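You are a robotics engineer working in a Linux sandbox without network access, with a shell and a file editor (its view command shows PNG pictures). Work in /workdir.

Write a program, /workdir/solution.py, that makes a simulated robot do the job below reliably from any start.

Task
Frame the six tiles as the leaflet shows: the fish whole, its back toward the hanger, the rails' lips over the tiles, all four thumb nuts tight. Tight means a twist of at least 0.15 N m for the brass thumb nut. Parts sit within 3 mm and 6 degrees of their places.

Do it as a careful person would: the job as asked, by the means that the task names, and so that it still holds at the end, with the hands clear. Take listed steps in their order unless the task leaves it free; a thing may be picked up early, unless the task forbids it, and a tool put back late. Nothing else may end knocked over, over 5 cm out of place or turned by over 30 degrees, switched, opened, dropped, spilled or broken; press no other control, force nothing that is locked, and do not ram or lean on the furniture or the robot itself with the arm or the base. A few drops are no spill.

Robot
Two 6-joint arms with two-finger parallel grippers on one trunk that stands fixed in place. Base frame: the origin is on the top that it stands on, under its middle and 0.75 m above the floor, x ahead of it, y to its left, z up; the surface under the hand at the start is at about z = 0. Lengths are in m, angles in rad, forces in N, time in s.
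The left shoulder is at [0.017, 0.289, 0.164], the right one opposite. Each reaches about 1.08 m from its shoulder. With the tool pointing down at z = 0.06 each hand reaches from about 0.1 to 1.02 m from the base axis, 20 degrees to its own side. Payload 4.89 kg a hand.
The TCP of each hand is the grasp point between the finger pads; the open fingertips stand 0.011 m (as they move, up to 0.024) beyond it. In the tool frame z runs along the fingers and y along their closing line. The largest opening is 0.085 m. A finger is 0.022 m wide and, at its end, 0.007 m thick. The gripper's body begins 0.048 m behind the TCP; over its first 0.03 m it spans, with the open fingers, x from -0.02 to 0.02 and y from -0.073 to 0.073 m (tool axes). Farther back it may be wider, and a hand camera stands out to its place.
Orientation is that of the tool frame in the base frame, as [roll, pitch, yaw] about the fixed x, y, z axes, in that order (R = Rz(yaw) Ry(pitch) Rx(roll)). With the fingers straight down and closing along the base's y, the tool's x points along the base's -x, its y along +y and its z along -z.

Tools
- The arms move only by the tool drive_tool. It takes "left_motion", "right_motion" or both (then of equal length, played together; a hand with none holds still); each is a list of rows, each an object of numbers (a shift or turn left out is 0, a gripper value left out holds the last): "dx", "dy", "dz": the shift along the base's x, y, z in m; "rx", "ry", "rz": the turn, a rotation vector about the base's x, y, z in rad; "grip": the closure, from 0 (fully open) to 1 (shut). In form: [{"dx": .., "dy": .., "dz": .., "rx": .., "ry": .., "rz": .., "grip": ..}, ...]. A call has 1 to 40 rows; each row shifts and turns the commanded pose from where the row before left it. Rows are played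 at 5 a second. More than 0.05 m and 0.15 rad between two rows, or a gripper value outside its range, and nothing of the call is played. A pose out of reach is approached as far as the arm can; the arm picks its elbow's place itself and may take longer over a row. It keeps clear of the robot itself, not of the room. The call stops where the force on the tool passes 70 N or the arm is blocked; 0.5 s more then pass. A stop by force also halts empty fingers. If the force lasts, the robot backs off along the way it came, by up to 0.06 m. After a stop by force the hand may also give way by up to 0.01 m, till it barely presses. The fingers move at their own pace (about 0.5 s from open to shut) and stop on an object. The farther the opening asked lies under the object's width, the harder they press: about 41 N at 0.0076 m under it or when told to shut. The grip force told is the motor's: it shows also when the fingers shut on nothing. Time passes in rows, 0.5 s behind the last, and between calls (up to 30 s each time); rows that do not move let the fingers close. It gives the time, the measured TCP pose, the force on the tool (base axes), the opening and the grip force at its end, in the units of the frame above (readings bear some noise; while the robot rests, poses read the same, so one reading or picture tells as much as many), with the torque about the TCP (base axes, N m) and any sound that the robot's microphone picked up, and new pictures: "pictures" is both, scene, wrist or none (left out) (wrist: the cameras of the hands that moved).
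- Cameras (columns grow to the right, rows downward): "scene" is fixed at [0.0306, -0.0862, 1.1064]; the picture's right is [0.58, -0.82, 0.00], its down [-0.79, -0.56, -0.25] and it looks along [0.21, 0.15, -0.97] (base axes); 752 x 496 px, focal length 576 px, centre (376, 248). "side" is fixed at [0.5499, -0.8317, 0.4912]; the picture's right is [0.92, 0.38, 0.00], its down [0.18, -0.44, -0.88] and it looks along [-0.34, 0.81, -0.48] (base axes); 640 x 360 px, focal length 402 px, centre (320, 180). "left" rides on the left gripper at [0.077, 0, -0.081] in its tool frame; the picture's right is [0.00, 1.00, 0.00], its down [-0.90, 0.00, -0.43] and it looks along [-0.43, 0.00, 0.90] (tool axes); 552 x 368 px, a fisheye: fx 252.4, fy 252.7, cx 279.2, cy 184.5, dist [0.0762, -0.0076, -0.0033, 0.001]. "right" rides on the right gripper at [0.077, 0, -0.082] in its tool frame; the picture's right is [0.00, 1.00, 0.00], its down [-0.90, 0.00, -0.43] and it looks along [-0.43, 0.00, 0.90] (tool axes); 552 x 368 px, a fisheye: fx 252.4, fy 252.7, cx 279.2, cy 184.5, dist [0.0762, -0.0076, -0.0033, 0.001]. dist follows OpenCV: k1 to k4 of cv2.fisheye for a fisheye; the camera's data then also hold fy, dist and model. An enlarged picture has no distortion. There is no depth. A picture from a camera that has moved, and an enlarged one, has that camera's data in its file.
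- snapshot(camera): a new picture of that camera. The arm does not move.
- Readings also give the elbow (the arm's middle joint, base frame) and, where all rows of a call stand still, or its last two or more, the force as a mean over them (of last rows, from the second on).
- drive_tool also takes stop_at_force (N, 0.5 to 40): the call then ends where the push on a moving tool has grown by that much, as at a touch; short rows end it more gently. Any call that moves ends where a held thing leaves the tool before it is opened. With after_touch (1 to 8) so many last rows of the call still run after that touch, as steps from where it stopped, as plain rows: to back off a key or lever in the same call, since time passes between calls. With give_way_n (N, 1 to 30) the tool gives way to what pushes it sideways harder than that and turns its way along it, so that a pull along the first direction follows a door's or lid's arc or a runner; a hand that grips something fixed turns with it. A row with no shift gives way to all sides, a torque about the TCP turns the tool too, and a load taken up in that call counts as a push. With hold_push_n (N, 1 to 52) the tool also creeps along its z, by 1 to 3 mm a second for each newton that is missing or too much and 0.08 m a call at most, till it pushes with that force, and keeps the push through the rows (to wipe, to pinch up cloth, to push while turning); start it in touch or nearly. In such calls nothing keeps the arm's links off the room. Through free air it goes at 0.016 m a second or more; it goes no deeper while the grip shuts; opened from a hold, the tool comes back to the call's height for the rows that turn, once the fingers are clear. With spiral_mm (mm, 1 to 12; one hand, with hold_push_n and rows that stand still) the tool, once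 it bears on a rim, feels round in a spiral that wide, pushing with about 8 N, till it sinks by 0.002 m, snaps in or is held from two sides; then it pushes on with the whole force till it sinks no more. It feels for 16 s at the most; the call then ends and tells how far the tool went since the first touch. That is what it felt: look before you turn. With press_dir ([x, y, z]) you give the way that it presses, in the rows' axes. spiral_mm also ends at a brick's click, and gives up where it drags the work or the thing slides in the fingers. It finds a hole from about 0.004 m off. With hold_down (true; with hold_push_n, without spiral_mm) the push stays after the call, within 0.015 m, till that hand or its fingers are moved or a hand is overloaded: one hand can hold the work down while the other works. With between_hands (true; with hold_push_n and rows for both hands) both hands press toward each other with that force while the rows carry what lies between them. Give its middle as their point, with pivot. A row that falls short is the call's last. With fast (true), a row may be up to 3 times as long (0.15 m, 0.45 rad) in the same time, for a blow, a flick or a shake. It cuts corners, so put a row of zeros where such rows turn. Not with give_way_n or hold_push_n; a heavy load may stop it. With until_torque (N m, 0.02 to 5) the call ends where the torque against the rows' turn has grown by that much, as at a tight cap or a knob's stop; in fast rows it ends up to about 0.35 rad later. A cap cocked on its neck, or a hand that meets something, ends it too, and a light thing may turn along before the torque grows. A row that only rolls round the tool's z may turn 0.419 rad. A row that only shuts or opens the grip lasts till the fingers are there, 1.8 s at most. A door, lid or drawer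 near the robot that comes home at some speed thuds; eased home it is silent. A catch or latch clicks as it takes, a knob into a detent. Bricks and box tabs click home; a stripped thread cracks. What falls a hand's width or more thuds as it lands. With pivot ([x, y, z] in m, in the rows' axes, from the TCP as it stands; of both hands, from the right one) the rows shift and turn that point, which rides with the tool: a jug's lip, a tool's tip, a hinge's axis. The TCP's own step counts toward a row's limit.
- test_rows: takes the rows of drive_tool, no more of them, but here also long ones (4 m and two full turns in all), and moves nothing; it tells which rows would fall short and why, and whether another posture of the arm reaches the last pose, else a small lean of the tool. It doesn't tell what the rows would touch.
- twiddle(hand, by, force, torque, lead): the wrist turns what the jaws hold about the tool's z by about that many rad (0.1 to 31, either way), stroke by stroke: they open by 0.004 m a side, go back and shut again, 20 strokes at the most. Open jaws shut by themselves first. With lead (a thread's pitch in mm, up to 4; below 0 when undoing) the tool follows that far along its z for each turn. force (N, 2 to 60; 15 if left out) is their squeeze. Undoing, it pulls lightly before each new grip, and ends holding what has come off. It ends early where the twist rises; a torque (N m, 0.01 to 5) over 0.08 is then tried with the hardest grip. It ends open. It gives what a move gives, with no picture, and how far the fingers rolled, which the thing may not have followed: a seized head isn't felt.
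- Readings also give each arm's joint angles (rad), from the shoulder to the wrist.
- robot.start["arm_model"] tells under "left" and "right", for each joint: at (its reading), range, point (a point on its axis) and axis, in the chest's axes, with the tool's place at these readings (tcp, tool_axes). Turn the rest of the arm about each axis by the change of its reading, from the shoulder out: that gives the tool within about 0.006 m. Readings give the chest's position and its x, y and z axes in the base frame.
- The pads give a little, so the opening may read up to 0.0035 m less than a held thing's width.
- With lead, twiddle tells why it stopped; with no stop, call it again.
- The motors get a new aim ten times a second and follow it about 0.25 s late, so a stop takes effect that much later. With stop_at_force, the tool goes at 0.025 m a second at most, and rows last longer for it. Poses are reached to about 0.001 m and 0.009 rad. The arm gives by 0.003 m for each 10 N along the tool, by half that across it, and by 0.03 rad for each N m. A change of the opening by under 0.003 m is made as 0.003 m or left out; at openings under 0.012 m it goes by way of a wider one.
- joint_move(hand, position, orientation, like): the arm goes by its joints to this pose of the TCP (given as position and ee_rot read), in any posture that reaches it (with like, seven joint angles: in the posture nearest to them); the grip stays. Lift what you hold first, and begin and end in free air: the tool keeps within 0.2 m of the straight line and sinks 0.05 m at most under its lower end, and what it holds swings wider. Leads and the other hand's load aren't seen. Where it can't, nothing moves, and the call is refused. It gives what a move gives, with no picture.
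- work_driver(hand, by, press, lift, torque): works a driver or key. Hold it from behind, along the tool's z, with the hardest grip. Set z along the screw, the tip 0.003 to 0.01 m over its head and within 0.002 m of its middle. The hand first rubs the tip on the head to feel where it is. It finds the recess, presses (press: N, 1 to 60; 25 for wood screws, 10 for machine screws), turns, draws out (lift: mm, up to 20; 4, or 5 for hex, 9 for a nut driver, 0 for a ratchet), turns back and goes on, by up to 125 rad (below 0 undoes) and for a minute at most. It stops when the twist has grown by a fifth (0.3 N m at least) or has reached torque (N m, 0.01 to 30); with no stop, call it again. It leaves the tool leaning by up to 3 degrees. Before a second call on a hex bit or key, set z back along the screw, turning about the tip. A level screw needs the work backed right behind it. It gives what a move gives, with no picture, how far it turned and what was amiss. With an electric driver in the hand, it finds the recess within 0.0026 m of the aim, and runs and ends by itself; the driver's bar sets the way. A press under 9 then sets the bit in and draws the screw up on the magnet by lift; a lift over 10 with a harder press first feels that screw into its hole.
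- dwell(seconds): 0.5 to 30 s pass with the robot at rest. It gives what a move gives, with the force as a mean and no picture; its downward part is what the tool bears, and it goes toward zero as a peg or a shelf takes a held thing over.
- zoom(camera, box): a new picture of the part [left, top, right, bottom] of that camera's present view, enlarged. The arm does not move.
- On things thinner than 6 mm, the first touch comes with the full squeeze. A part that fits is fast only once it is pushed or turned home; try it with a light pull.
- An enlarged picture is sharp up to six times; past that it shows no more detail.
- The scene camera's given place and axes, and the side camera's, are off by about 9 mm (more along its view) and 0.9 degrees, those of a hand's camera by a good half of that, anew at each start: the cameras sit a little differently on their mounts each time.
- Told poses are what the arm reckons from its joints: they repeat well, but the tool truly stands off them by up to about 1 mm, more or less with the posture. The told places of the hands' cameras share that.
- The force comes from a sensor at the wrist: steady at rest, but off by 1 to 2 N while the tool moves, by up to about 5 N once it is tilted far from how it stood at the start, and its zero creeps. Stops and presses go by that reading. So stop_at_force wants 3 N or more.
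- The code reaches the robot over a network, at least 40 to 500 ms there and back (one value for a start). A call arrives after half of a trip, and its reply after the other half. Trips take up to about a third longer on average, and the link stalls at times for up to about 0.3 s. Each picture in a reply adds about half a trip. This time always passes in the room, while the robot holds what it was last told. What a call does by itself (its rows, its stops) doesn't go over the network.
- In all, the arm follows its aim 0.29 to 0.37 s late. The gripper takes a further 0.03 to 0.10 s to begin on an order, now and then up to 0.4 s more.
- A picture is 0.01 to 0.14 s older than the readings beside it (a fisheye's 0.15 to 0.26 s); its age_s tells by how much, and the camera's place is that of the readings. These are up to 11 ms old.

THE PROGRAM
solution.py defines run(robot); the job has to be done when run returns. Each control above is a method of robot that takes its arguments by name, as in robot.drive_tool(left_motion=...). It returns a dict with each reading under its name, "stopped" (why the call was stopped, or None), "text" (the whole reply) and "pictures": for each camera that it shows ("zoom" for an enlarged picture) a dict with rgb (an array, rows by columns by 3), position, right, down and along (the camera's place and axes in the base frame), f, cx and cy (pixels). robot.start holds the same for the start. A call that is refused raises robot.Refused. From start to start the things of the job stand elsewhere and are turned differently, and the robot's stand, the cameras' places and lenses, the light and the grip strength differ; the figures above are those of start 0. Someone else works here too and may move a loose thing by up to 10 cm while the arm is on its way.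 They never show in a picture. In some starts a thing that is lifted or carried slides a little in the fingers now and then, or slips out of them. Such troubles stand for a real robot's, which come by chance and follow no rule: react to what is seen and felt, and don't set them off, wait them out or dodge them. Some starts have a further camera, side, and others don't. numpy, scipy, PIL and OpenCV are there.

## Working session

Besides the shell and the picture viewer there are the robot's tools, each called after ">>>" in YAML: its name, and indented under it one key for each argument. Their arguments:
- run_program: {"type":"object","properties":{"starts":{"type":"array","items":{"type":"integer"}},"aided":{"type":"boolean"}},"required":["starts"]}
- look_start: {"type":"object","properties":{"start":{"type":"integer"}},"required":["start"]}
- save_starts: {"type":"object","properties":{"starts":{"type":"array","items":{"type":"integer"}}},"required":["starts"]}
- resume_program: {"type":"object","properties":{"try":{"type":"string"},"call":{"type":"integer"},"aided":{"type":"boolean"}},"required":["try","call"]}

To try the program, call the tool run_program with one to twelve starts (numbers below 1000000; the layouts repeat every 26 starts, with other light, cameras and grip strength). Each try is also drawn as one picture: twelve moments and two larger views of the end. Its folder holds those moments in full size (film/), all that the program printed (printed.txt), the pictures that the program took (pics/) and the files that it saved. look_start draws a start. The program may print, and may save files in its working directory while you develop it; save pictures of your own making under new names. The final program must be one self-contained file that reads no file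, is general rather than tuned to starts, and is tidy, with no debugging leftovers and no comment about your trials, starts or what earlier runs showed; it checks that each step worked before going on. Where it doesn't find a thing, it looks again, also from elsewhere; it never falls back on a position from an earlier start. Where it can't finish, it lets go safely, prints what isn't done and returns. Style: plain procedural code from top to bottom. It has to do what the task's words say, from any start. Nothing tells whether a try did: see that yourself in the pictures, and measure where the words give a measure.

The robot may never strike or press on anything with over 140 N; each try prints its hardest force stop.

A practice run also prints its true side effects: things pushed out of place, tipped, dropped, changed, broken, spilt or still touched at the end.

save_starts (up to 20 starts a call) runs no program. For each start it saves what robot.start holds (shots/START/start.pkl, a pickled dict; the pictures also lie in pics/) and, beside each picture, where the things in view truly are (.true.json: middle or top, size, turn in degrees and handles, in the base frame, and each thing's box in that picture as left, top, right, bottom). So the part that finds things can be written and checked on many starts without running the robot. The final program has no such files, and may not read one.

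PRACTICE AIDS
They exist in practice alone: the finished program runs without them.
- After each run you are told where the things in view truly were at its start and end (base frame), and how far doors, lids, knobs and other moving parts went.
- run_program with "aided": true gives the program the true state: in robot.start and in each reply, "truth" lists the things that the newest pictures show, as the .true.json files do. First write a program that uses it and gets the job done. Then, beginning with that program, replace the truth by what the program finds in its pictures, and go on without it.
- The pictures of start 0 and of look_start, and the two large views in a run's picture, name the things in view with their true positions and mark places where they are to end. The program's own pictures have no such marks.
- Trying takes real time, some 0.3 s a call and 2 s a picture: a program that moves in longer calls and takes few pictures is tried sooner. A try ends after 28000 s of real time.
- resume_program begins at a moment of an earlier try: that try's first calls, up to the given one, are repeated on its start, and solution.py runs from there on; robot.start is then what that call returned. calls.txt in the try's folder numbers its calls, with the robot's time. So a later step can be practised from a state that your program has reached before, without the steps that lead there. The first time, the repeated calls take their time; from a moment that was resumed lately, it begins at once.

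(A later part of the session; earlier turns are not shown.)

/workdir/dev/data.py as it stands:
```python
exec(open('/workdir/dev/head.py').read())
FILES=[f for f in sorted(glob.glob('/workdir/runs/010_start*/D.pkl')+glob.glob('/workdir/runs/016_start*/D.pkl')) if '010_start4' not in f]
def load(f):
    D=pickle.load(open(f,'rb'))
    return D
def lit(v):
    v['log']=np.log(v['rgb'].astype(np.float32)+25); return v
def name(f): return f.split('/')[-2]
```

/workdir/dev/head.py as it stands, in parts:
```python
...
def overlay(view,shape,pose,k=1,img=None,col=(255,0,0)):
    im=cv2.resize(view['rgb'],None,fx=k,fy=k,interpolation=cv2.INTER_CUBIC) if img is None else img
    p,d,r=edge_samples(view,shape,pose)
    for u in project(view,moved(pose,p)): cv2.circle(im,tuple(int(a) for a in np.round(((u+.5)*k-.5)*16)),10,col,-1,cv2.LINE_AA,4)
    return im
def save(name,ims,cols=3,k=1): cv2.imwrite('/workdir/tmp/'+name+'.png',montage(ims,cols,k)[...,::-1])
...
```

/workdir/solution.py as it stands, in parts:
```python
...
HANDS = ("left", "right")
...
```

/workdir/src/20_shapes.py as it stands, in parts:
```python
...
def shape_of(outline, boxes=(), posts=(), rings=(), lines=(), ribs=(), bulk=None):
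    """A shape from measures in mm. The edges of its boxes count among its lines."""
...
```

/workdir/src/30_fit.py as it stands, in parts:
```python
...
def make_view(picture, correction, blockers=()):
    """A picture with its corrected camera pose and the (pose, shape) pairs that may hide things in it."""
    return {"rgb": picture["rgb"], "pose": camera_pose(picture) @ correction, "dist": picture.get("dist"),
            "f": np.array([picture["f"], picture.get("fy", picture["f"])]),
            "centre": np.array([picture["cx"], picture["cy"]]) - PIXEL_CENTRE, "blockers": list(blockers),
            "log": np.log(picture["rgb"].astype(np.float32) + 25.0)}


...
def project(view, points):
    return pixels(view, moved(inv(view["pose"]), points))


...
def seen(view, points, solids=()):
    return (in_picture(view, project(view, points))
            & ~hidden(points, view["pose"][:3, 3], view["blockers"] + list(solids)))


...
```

View /workdir/tmp/a.png

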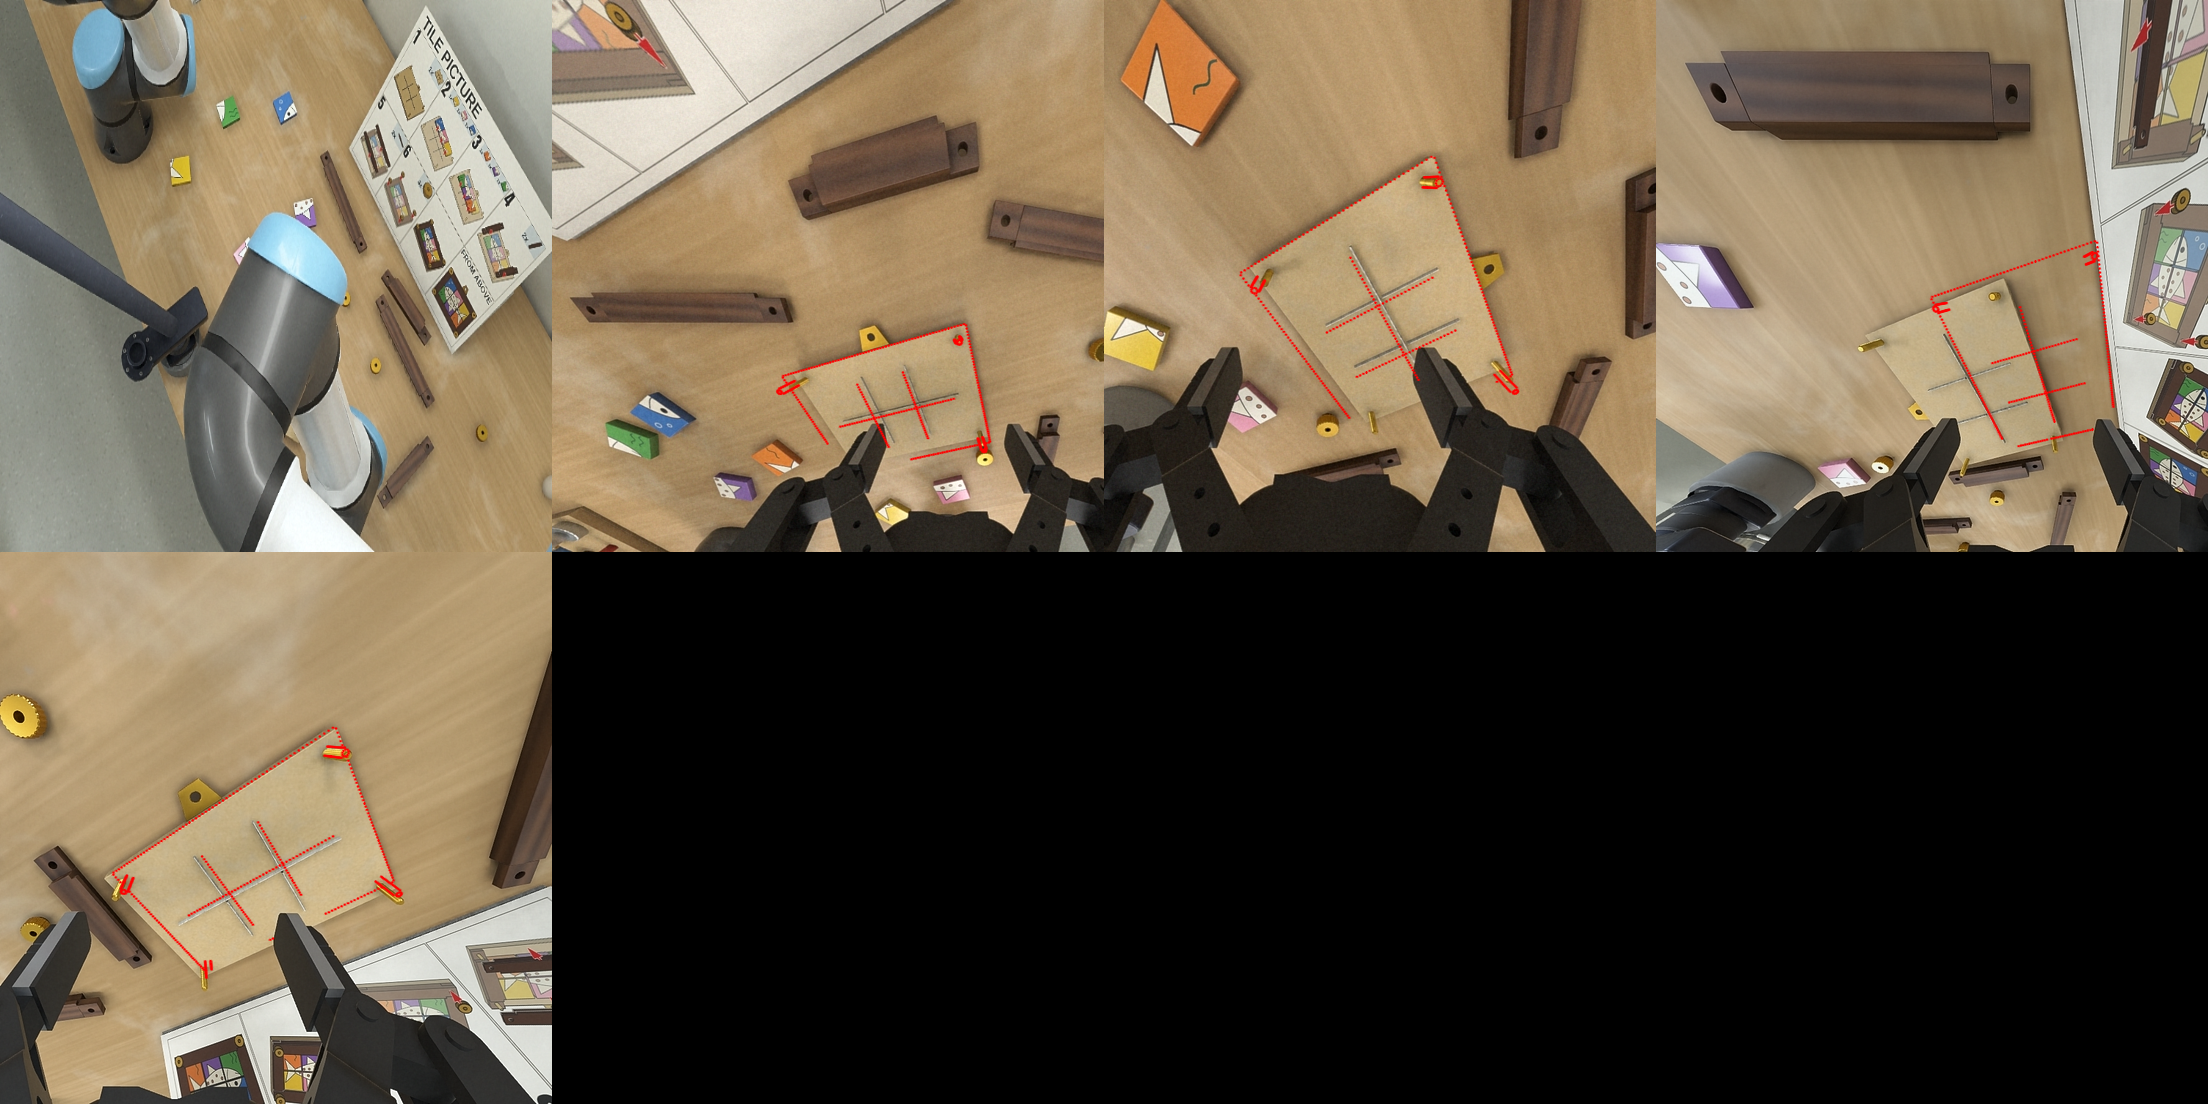

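```bash
cd /workdir && cat > tmp/p1.py <<'E'
exec(open('/workdir/dev/data.py').read())
CAL={**pickle.load(open('tmp/CAL0.pkl','rb')),**pickle.load(open('tmp/CAL1.pkl','rb'))}
C=[]
for f in FILES:
    for i,v in enumerate(load(f)):
        if v['camera'] in HANDS and v['camera'] in CAL[f] and v['tag']!='start':
            v['pose']=v['pose']@CAL[f][v['camera']]
            P=np.array([[.078,.03,.09],[.078,-.03,.12],[.055,0,0],[0,0,.05]])
            if seen(v,P).all(): C.append((np.linalg.norm(v['pose'][:3,3]-[.05,0,.08])/v['f'][0],f,i,v))
C.sort(key=lambda c:c[0]); pickle.dump(C[:24],open('tmp/POLEV.pkl','wb'))
print(len(C),[(name(c[1]),np.round(c[3]['pose'][:3,3],2).tolist()) for c in C[:12]])
save('a',[cv2.resize(c[3]['rgb'],(552,int(552*c[3]['rgb'].shape[0]/552))) for c in C[:12]],4)
E
python3 tmp/p1.py
```

```text
5 [('016_start4', [0.02, 0.04, 0.17]), ('010_start7', [0.1, 0.08, 0.27]), ('010_start7', [0.13, 0.1, 0.27]), ('010_start7', [0.17, -0.13, 0.27]), ('016_start15', [0.37, 0.05, 0.2])]
```

View /workdir/tmp/a.png

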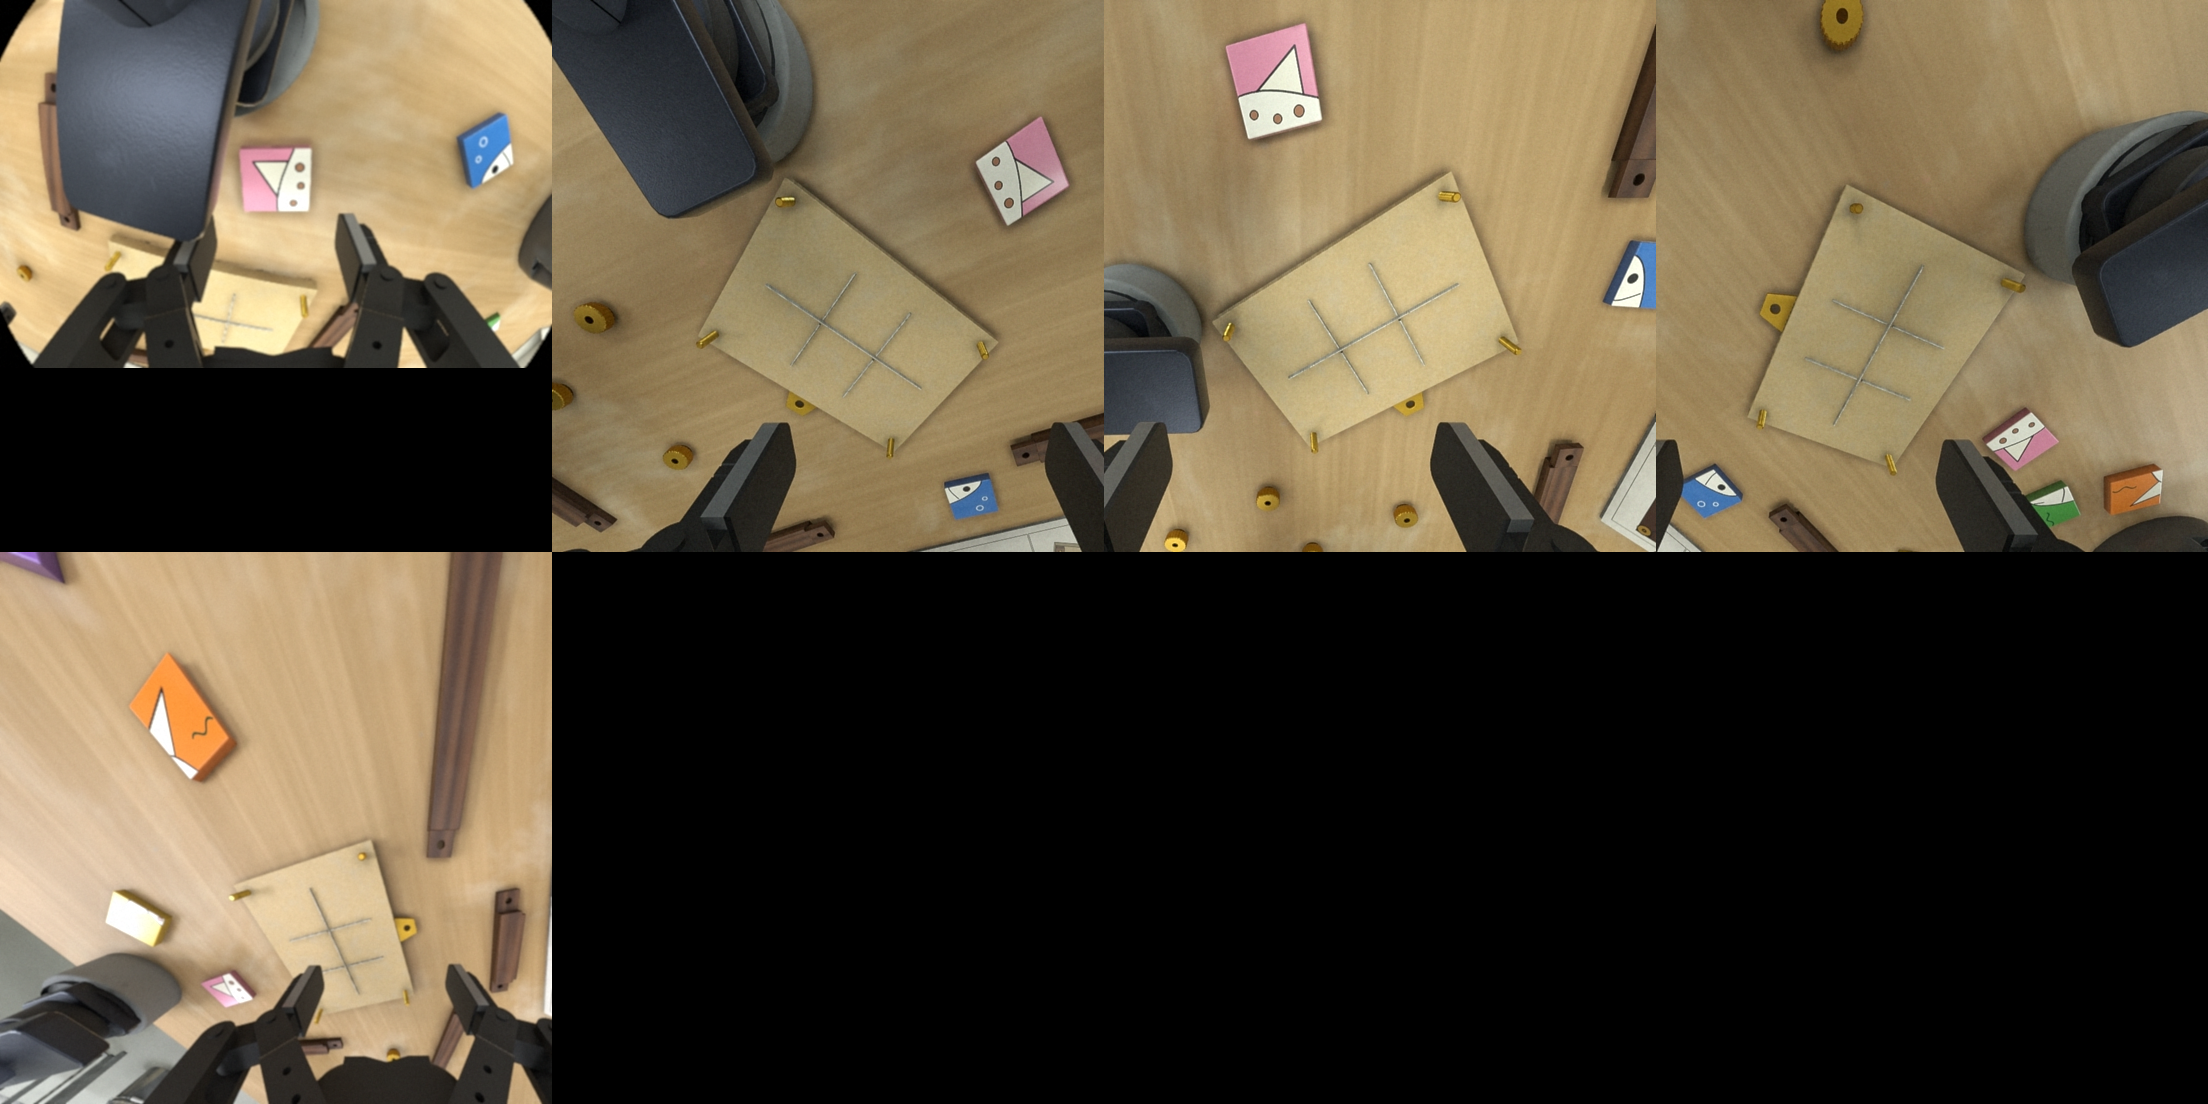

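```bash
cd /workdir && cat > tmp/p2.py <<'E'
exec(open('/workdir/dev/data.py').read())
C=pickle.load(open('tmp/POLEV.pkl','rb')); V=[c[3] for c in C]
def tri(obs):
    r=least_squares(lambda p:np.concatenate([project(V[i],p)-u for i,u in obs]),[.07,0,.1]); return np.round(r.x*1000,1),np.round(r.fun,1)
print(tri([(1,(116,222)),(2,(106,432)),(3,(441,252))]),tri([(1,(208,174)),(2,(97,336)),(3,(473,351))]))
print(tri([(1,(116,222)),(2,(97,336)),(3,(473,351))]),tri([(1,(208,174)),(2,(106,432)),(3,(441,252))]))
E
python3 tmp/p2.py
```

```text
(array([ 71.2, -30. , 102.3]), array([-6.4, -2. , -6.8, -1.3, -7.7,  6.4])) (array([ 73. ,  25.9, 105.4]), array([  7.1,  -0.5, -10.9,  10.4,  -5.8,   2.3]))
(array([ 78. ,   6.6, 121.9]), array([ 47. , -17.4,  -3.6,  60. ,   1.8,  -9.7])) (array([ 63.1, -12.3,  77.9]), array([-47.4,  12.9, -14.6, -48.6, -16.4,  18.7]))
```

View /workdir/start0/pics/000_side.png

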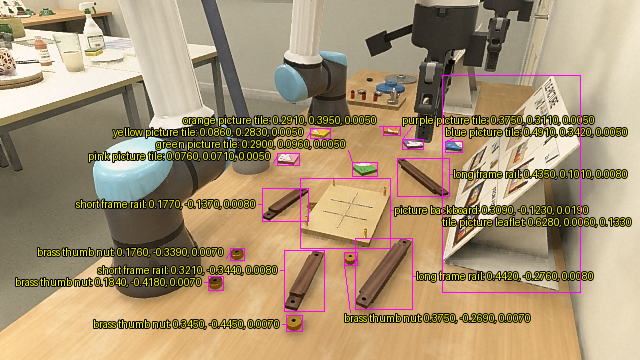

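```bash
cd /workdir && cat > tmp/p3.py <<'E'
exec(open('/workdir/dev/data.py').read())
C=pickle.load(open('tmp/POLEV.pkl','rb')); V=[c[3] for c in C]
S=shape_of([(0,0,0),(1,1,1)],boxes=[[(-60,-30,90),(76,30,106)]],rings=[(0,0,0,52,90),(0,0,45,52,90)],posts=[(0,0,52,0,45)])
ims=[overlay(v,S,np.eye(4)) for v in V]
for n in (0,3,4,7,9):
    try: s=pickle.load(open(f'shots/{n}/start.pkl','rb'))['pictures']['side']
    except KeyError: continue
    v=make_view(s,np.eye(4)); u=project(v,np.array([0,0,.1])).astype(int); im=overlay(v,S,np.eye(4),4)
    ims.append(im[max(0,4*u[1]-300):4*u[1]+252,max(0,4*u[0]-276):4*u[0]+276])
save('a',ims,4)
E
python3 tmp/p3.py
```

```text
/workdir/src/30_fit.py:86: RuntimeWarning: invalid value encountered in arccos
  angle = np.arctan2(eye[1] - y, eye[0] - x) + side * np.arccos(radius / away)
Traceback (most recent call last):
  File "/workdir/tmp/p3.py", line 4, in <module>
    ims=[overlay(v,S,np.eye(4)) for v in V]
         ~~~~~~~^^^^^^^^^^^^^^^
  File "<string>", line 11, in overlay
  File "/workdir/src/30_fit.py", line 92, in edge_samples
    count = max(2, int(length / spacing))
                   ~~~^^^^^^^^^^^^^^^^^^
ValueError: cannot convert float NaN to integer
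```

View /workdir/tmp/a.png

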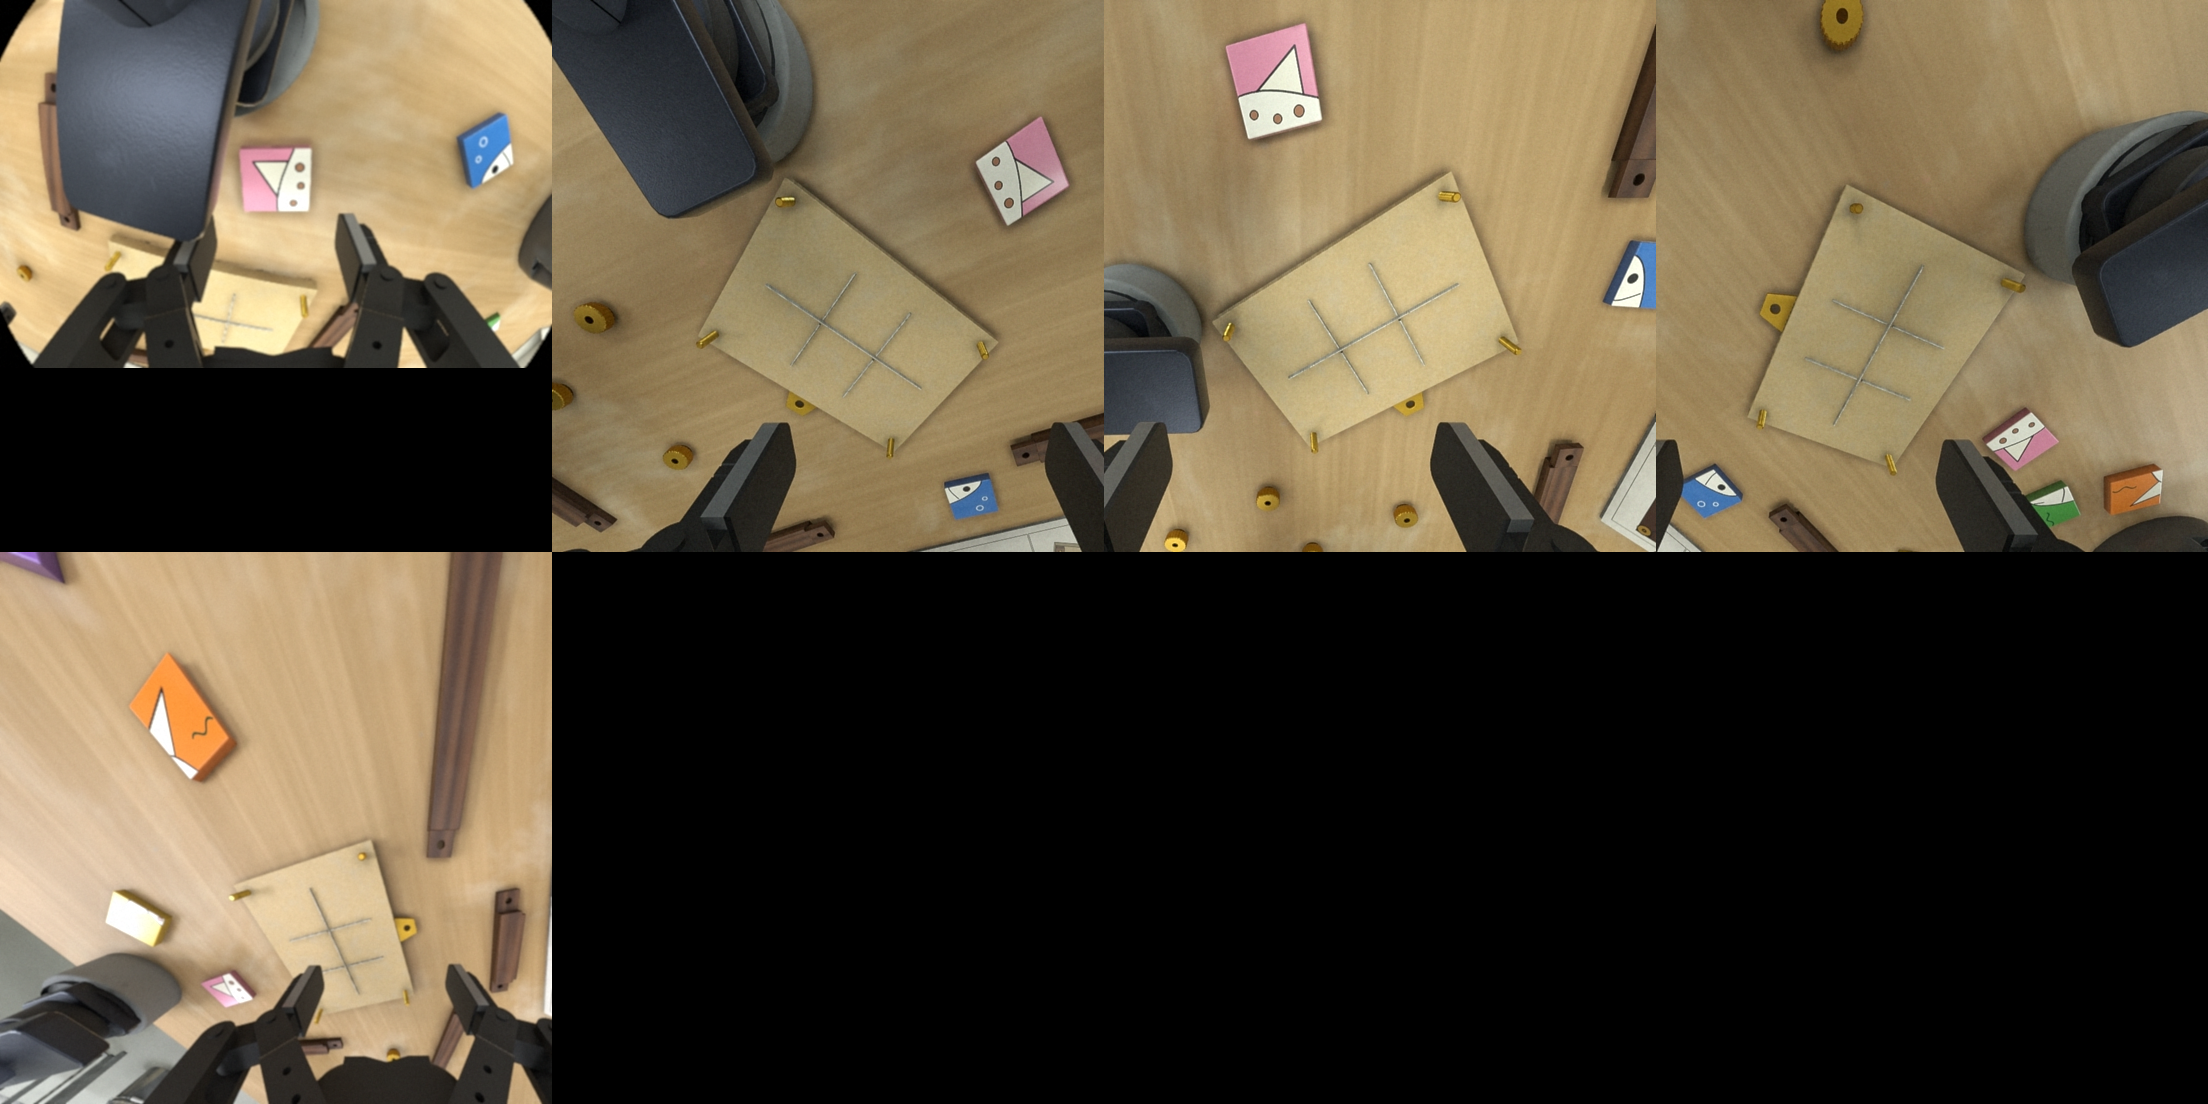

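```bash
cd /workdir && ls runs runs/015* | head -60; for r in runs/013* runs/014* runs/015*; do echo $r; tail -c 1500 $r/printed.txt; done; f=$(ls runs/015*/*.py 2>/dev/null | head -1); [ -n "$f" ] && tail -45 $f
```

```text
runs:
003_start17
004_start17
005_start17
006_start17
007_start17
008_start17
009_start17
010_start0
010_start1
010_start2
010_start3
010_start4
010_start5
010_start6
010_start7
010_start8
011_start17
012_start17
013_start17
014_start17
015_start17
016_start13
016_start15
016_start16
016_start18
016_start20
016_start4
016_start5

runs/015_start17:
calls.txt
film
film.png
pics
printed.txt
solution.py
runs/013_start17
or [] -3.019 633
    [([0.31, -0.014, 0.019], -88.0), ([0.234, 0.07, 0.036], -115.0)]
{'by': 3, 'force': 15, 'torque': 0.15, 'lead': 1} fingers rolled: 0.0 | strokes: 2 | stopped: the twist at the wrist rose to the torque asked for [] -3.131 645
    [([0.31, -0.014, 0.019], -88.0), ([0.234, 0.07, 0.036], -119.0)]
{'by': 3, 'force': 15, 'torque': 0.2, 'lead': 1} fingers rolled: 0.279 | strokes: 2 | stopped: the twist at the wrist rose to the torque asked for [] 2.82 657
    [([0.31, -0.014, 0.019], -88.0), ([0.234, 0.07, 0.036], -124.0)]
{'by': 3, 'force': 15, 'torque': 0.25, 'lead': 1} fingers rolled: 0.0 | strokes: 2 | stopped: the twist at the wrist rose to the torque asked for [] 2.686 670
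    [([0.31, -0.014, 0.019], -88.0), ([0.234, 0.07, 0.036], -133.0)]
{'by': 3, 'force': 15, 'torque': 0.3, 'lead': 1} fingers rolled: 0.0 | strokes: 2 | stopped: the twist at the wrist rose to the torque asked for [] 2.553 682
    [([0.31, -0.014, 0.019], -88.0), ([0.234, 0.07, 0.036], -136.0)]
{'by': 3, 'force': 15, 'torque': 0.4, 'lead': 1} fingers rolled: 3.002 | strokes: 3 [] 1.646 700
    [([0.31, -0.014, 0.019], -88.0), ([0.234, 0.07, 0.036], -138.0)]
{'by': 3, 'force': 15, 'torque': 0.5, 'lead': 1} fingers rolled: 3.002 | strokes: 3 [] 0.749 717
    [([0.309, -0.014, 0.019], -88.0), ([0.233, 0.07, 0.036], -139.0)]
{'by': 3, 'force': 15, 'torque': 0.7, 'lead': 1} fingers rolled: 3.002 | strokes: 2 [] -0.155 733
    [([0.309, -0.013, 0.019], -88.0), ([0.234, 0.071, 0.036], -141.0)]
runs/014_start17
[235.9  69.1  68.5] [([0.312, -0.016, 0.019], -88.0, 0), ([0.236, 0.07, 0.047], -87.0, 1)]
(0, 0) True [ 0.3  0.3 -5. ] [-0.44, -0.38, -0.55] [0.08, -0.11, 0.0]
(1, 0) True [ 0.9  0.1 -5.2] [0.41, -0.38, -0.29] [0.1, 0.05, 0.01]
(2, 0) True [ 1.8  0.1 -5. ] [0.27, 0.16, -0.98] [-0.03, 0.02, -0.01]
(3, 0) True [ 2.6  0.1 -4.8] [0.17, 0.49, -0.09] [-0.05, 0.03, -0.01]
(-1, 0) True [-1.   0.4 -2.8] [0.08, 0.05, -0.6] [-0.02, -0.01, 0.01]
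(-2, 0) True [-2.   0.1 -2.8] [0.06, -0.19, -0.29] [0.06, -0.01, 0.0]
(-3, 0) True [-3.   0.2 -2.9] [0.25, 0.37, -0.47] [-0.11, 0.02, 0.0]
(0, 1) True [ 0.   1.3 -2.9] [0.28, 0.66, -0.11] [-0.1, 0.0, -0.02]
(0, 2) True [ 0.   2.1 -2.6] [1.34, -0.2, -0.14] [0.07, 0.22, 0.0]
(0, 3) True [-0.1  3.1 -2.7] [0.34, -0.26, -0.93] [0.03, 0.03, 0.0]
(0, -1) True [-0.1 -0.9 -2.8] [0.37, 0.32, -0.22] [-0.08, 0.04, 0.0]
(0, -2) True [-0.2 -1.9 -3. ] [0.85, -0.56, -0.27] [0.08, 0.09, -0.01]
(0, -3) True [-0.3 -3.1 -3. ] [0.45, 0.16, -0.59] [-0.03, 0.05, 0.0]
(0, 0) True [-0.3  0.2 -3. ] [0.25, -0.35, -0.53] [0.06, 0.02, 0.0]
[([0.312, -0.014, 0.019], -89.0, 0), ([0.234, 0.071, 0.047], -78.0, 1)]
runs/015_start17
.0, 0)], [-88.0])
0 434 None 1.22 1.2 [-0.7 -0.1 -0.5] [-0.7, 1.4, 2.7] 0.02 ([([0.236, 0.069, 0.042], -157.0, 0)], [-88.0])
1 438 None 1.22 2.4 [-0.2  0.4 -1.9] [-0.3, 1.3, -1.0] 0.02 ([([0.236, 0.07, 0.042], 133.0, 0)], [-88.0])
2 443 None 1.22 3.7 [-0.6  0.3 -0.9] [-3.9, 0.6, 0.2] 0.03 ([([0.236, 0.069, 0.041], 63.0, 0)], [-88.0])
3 447 None 1.22 4.9 [-0.5  0.3 -1.1] [-3.5, 0.7, 0.8] 0.02 ([([0.236, 0.07, 0.041], -7.0, 0)], [-88.0])
6 460 None 1.22 8.6 [-0.5  0.5 -1.7] [-0.3, 0.6, -1.0] 0.02 ([([0.236, 0.069, 0.041], 144.0, 0)], [-88.0])
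12 486 None 1.22 15.9 [-0.3  0.8 -3. ] [0.1, 0.7, -0.9] 0.02 ([([0.236, 0.07, 0.039], 84.0, 0)], [-88.0])
18 512 None 1.22 23.2 [-0.3  0.5 -3.2] [-4.0, 0.2, 0.9] 0.0 ([([0.236, 0.07, 0.038], 24.0, 0)], [-88.0])
24 539 None 1.22 30.5 [-0.5  0.3 -4.3] [-0.6, 0.4, -1.5] 0.02 ([([0.236, 0.07, 0.037], -36.0, 0)], [-88.0])
30 566 None 1.22 37.9 [-0.4  0.4 -6.2] [-2.6, 2.3, 0.0] 0.03 ([([0.236, 0.07, 0.036], -96.0, 0)], [-88.0])
31 571 stopped in row 4 (left hand): the torque grew by the amount asked; the 0.63 38.5 [-0.4  0.3 -6. ] [1.1, -0.9, -0.9] -0.11 ([([0.236, 0.07, 0.036], -116.0, 0)], [-88.0])
0.2 True 0.4 -0.19 ([([0.236, 0.07, 0.036], -125.0, 0)], [-88.0])
0.2 True 0.02 -0.03 ([([0.235, 0.07, 0.036], -129.0, 0)], [-88.0])
0.25 True 0.02 -0.18 ([([0.235, 0.07, 0.036], -133.0, 0)], [-88.0])
([([0.235, 0.07, 0.036], -47.0, 0)], [-88.0])
0.05 ([([0.235, 0.07, 0.036], -103.0, 0)], [-88.0])
0.15 ([([0.235, 0.07, 0.036], -117.0, 0)], [-88.0])
import numpy as np
def run(robot):
    S={'r':robot.drive_tool(left_motion=[{}])}
    def go(rows,**k): S['r']=robot.drive_tool(left_motion=rows,**k); return S['r']
    def pos(): return np.array(S['r']['left_position'])*1000
    def yaw(): return S['r']['left_ee_rot'][2]
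    def st():
        T=robot.snapshot(camera='left')['truth']
        return [(t['centre'],t['yaw'],t['tilt']) for t in T if ('nut' in t['name'] and t['centre'][2]>.02 and t['centre'][0]<.3)],[t['yaw'] for t in T if 'backboard' in t['name']]
    go([{'dz':-.001}]*9,stop_at_force=3); p0=pos(); y0=yaw(); print(p0,st())
    go([{'dz':-.001}])
    span=np.radians(70); total=0; low=0
    for i in range(45):
        r=go([{'rz':-span/4}]*4,until_torque=.2); turned=(y0-yaw())%(2*np.pi); total+=turned
        if i<4 or i%6==0 or r['stopped']: print(i,round(r['clock']),r['stopped'] and r['stopped'][:70],round(turned,2),round(total,1),np.round(pos()-p0,1),r['left_ft_force'],r['left_moment'][2],st())
        if r['stopped']: break
        dz=min(0,round(p0[2]-total/(2*np.pi)-pos()[2]))/1000
        go([{'grip':1-.031/.0852}]+[{'rz':turned/3}]*3+[{'dz':dz},{'grip':1}])
    for q in (.2,.2,.25):
        b=(y0-yaw()+1)%(2*np.pi)-1
        go([{'grip':1-.031/.0852}]+[{'rz':b/3}]*3+[{},{'grip':1}])
        r=go([{'rz':-span/14}]*14,until_torque=q); print(q,bool(r['stopped']),round((y0-yaw()+1)%(2*np.pi)-1,2),r['left_moment'][2],st())
    go([{'grip':.55}])
    r=robot.twiddle(hand='left',by=-1.5,force=40,lead=-1); print(st())
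    for q in (.05,.15): robot.twiddle(hand='left',by=3,force=15,torque=q,lead=1); print(q,st())
```

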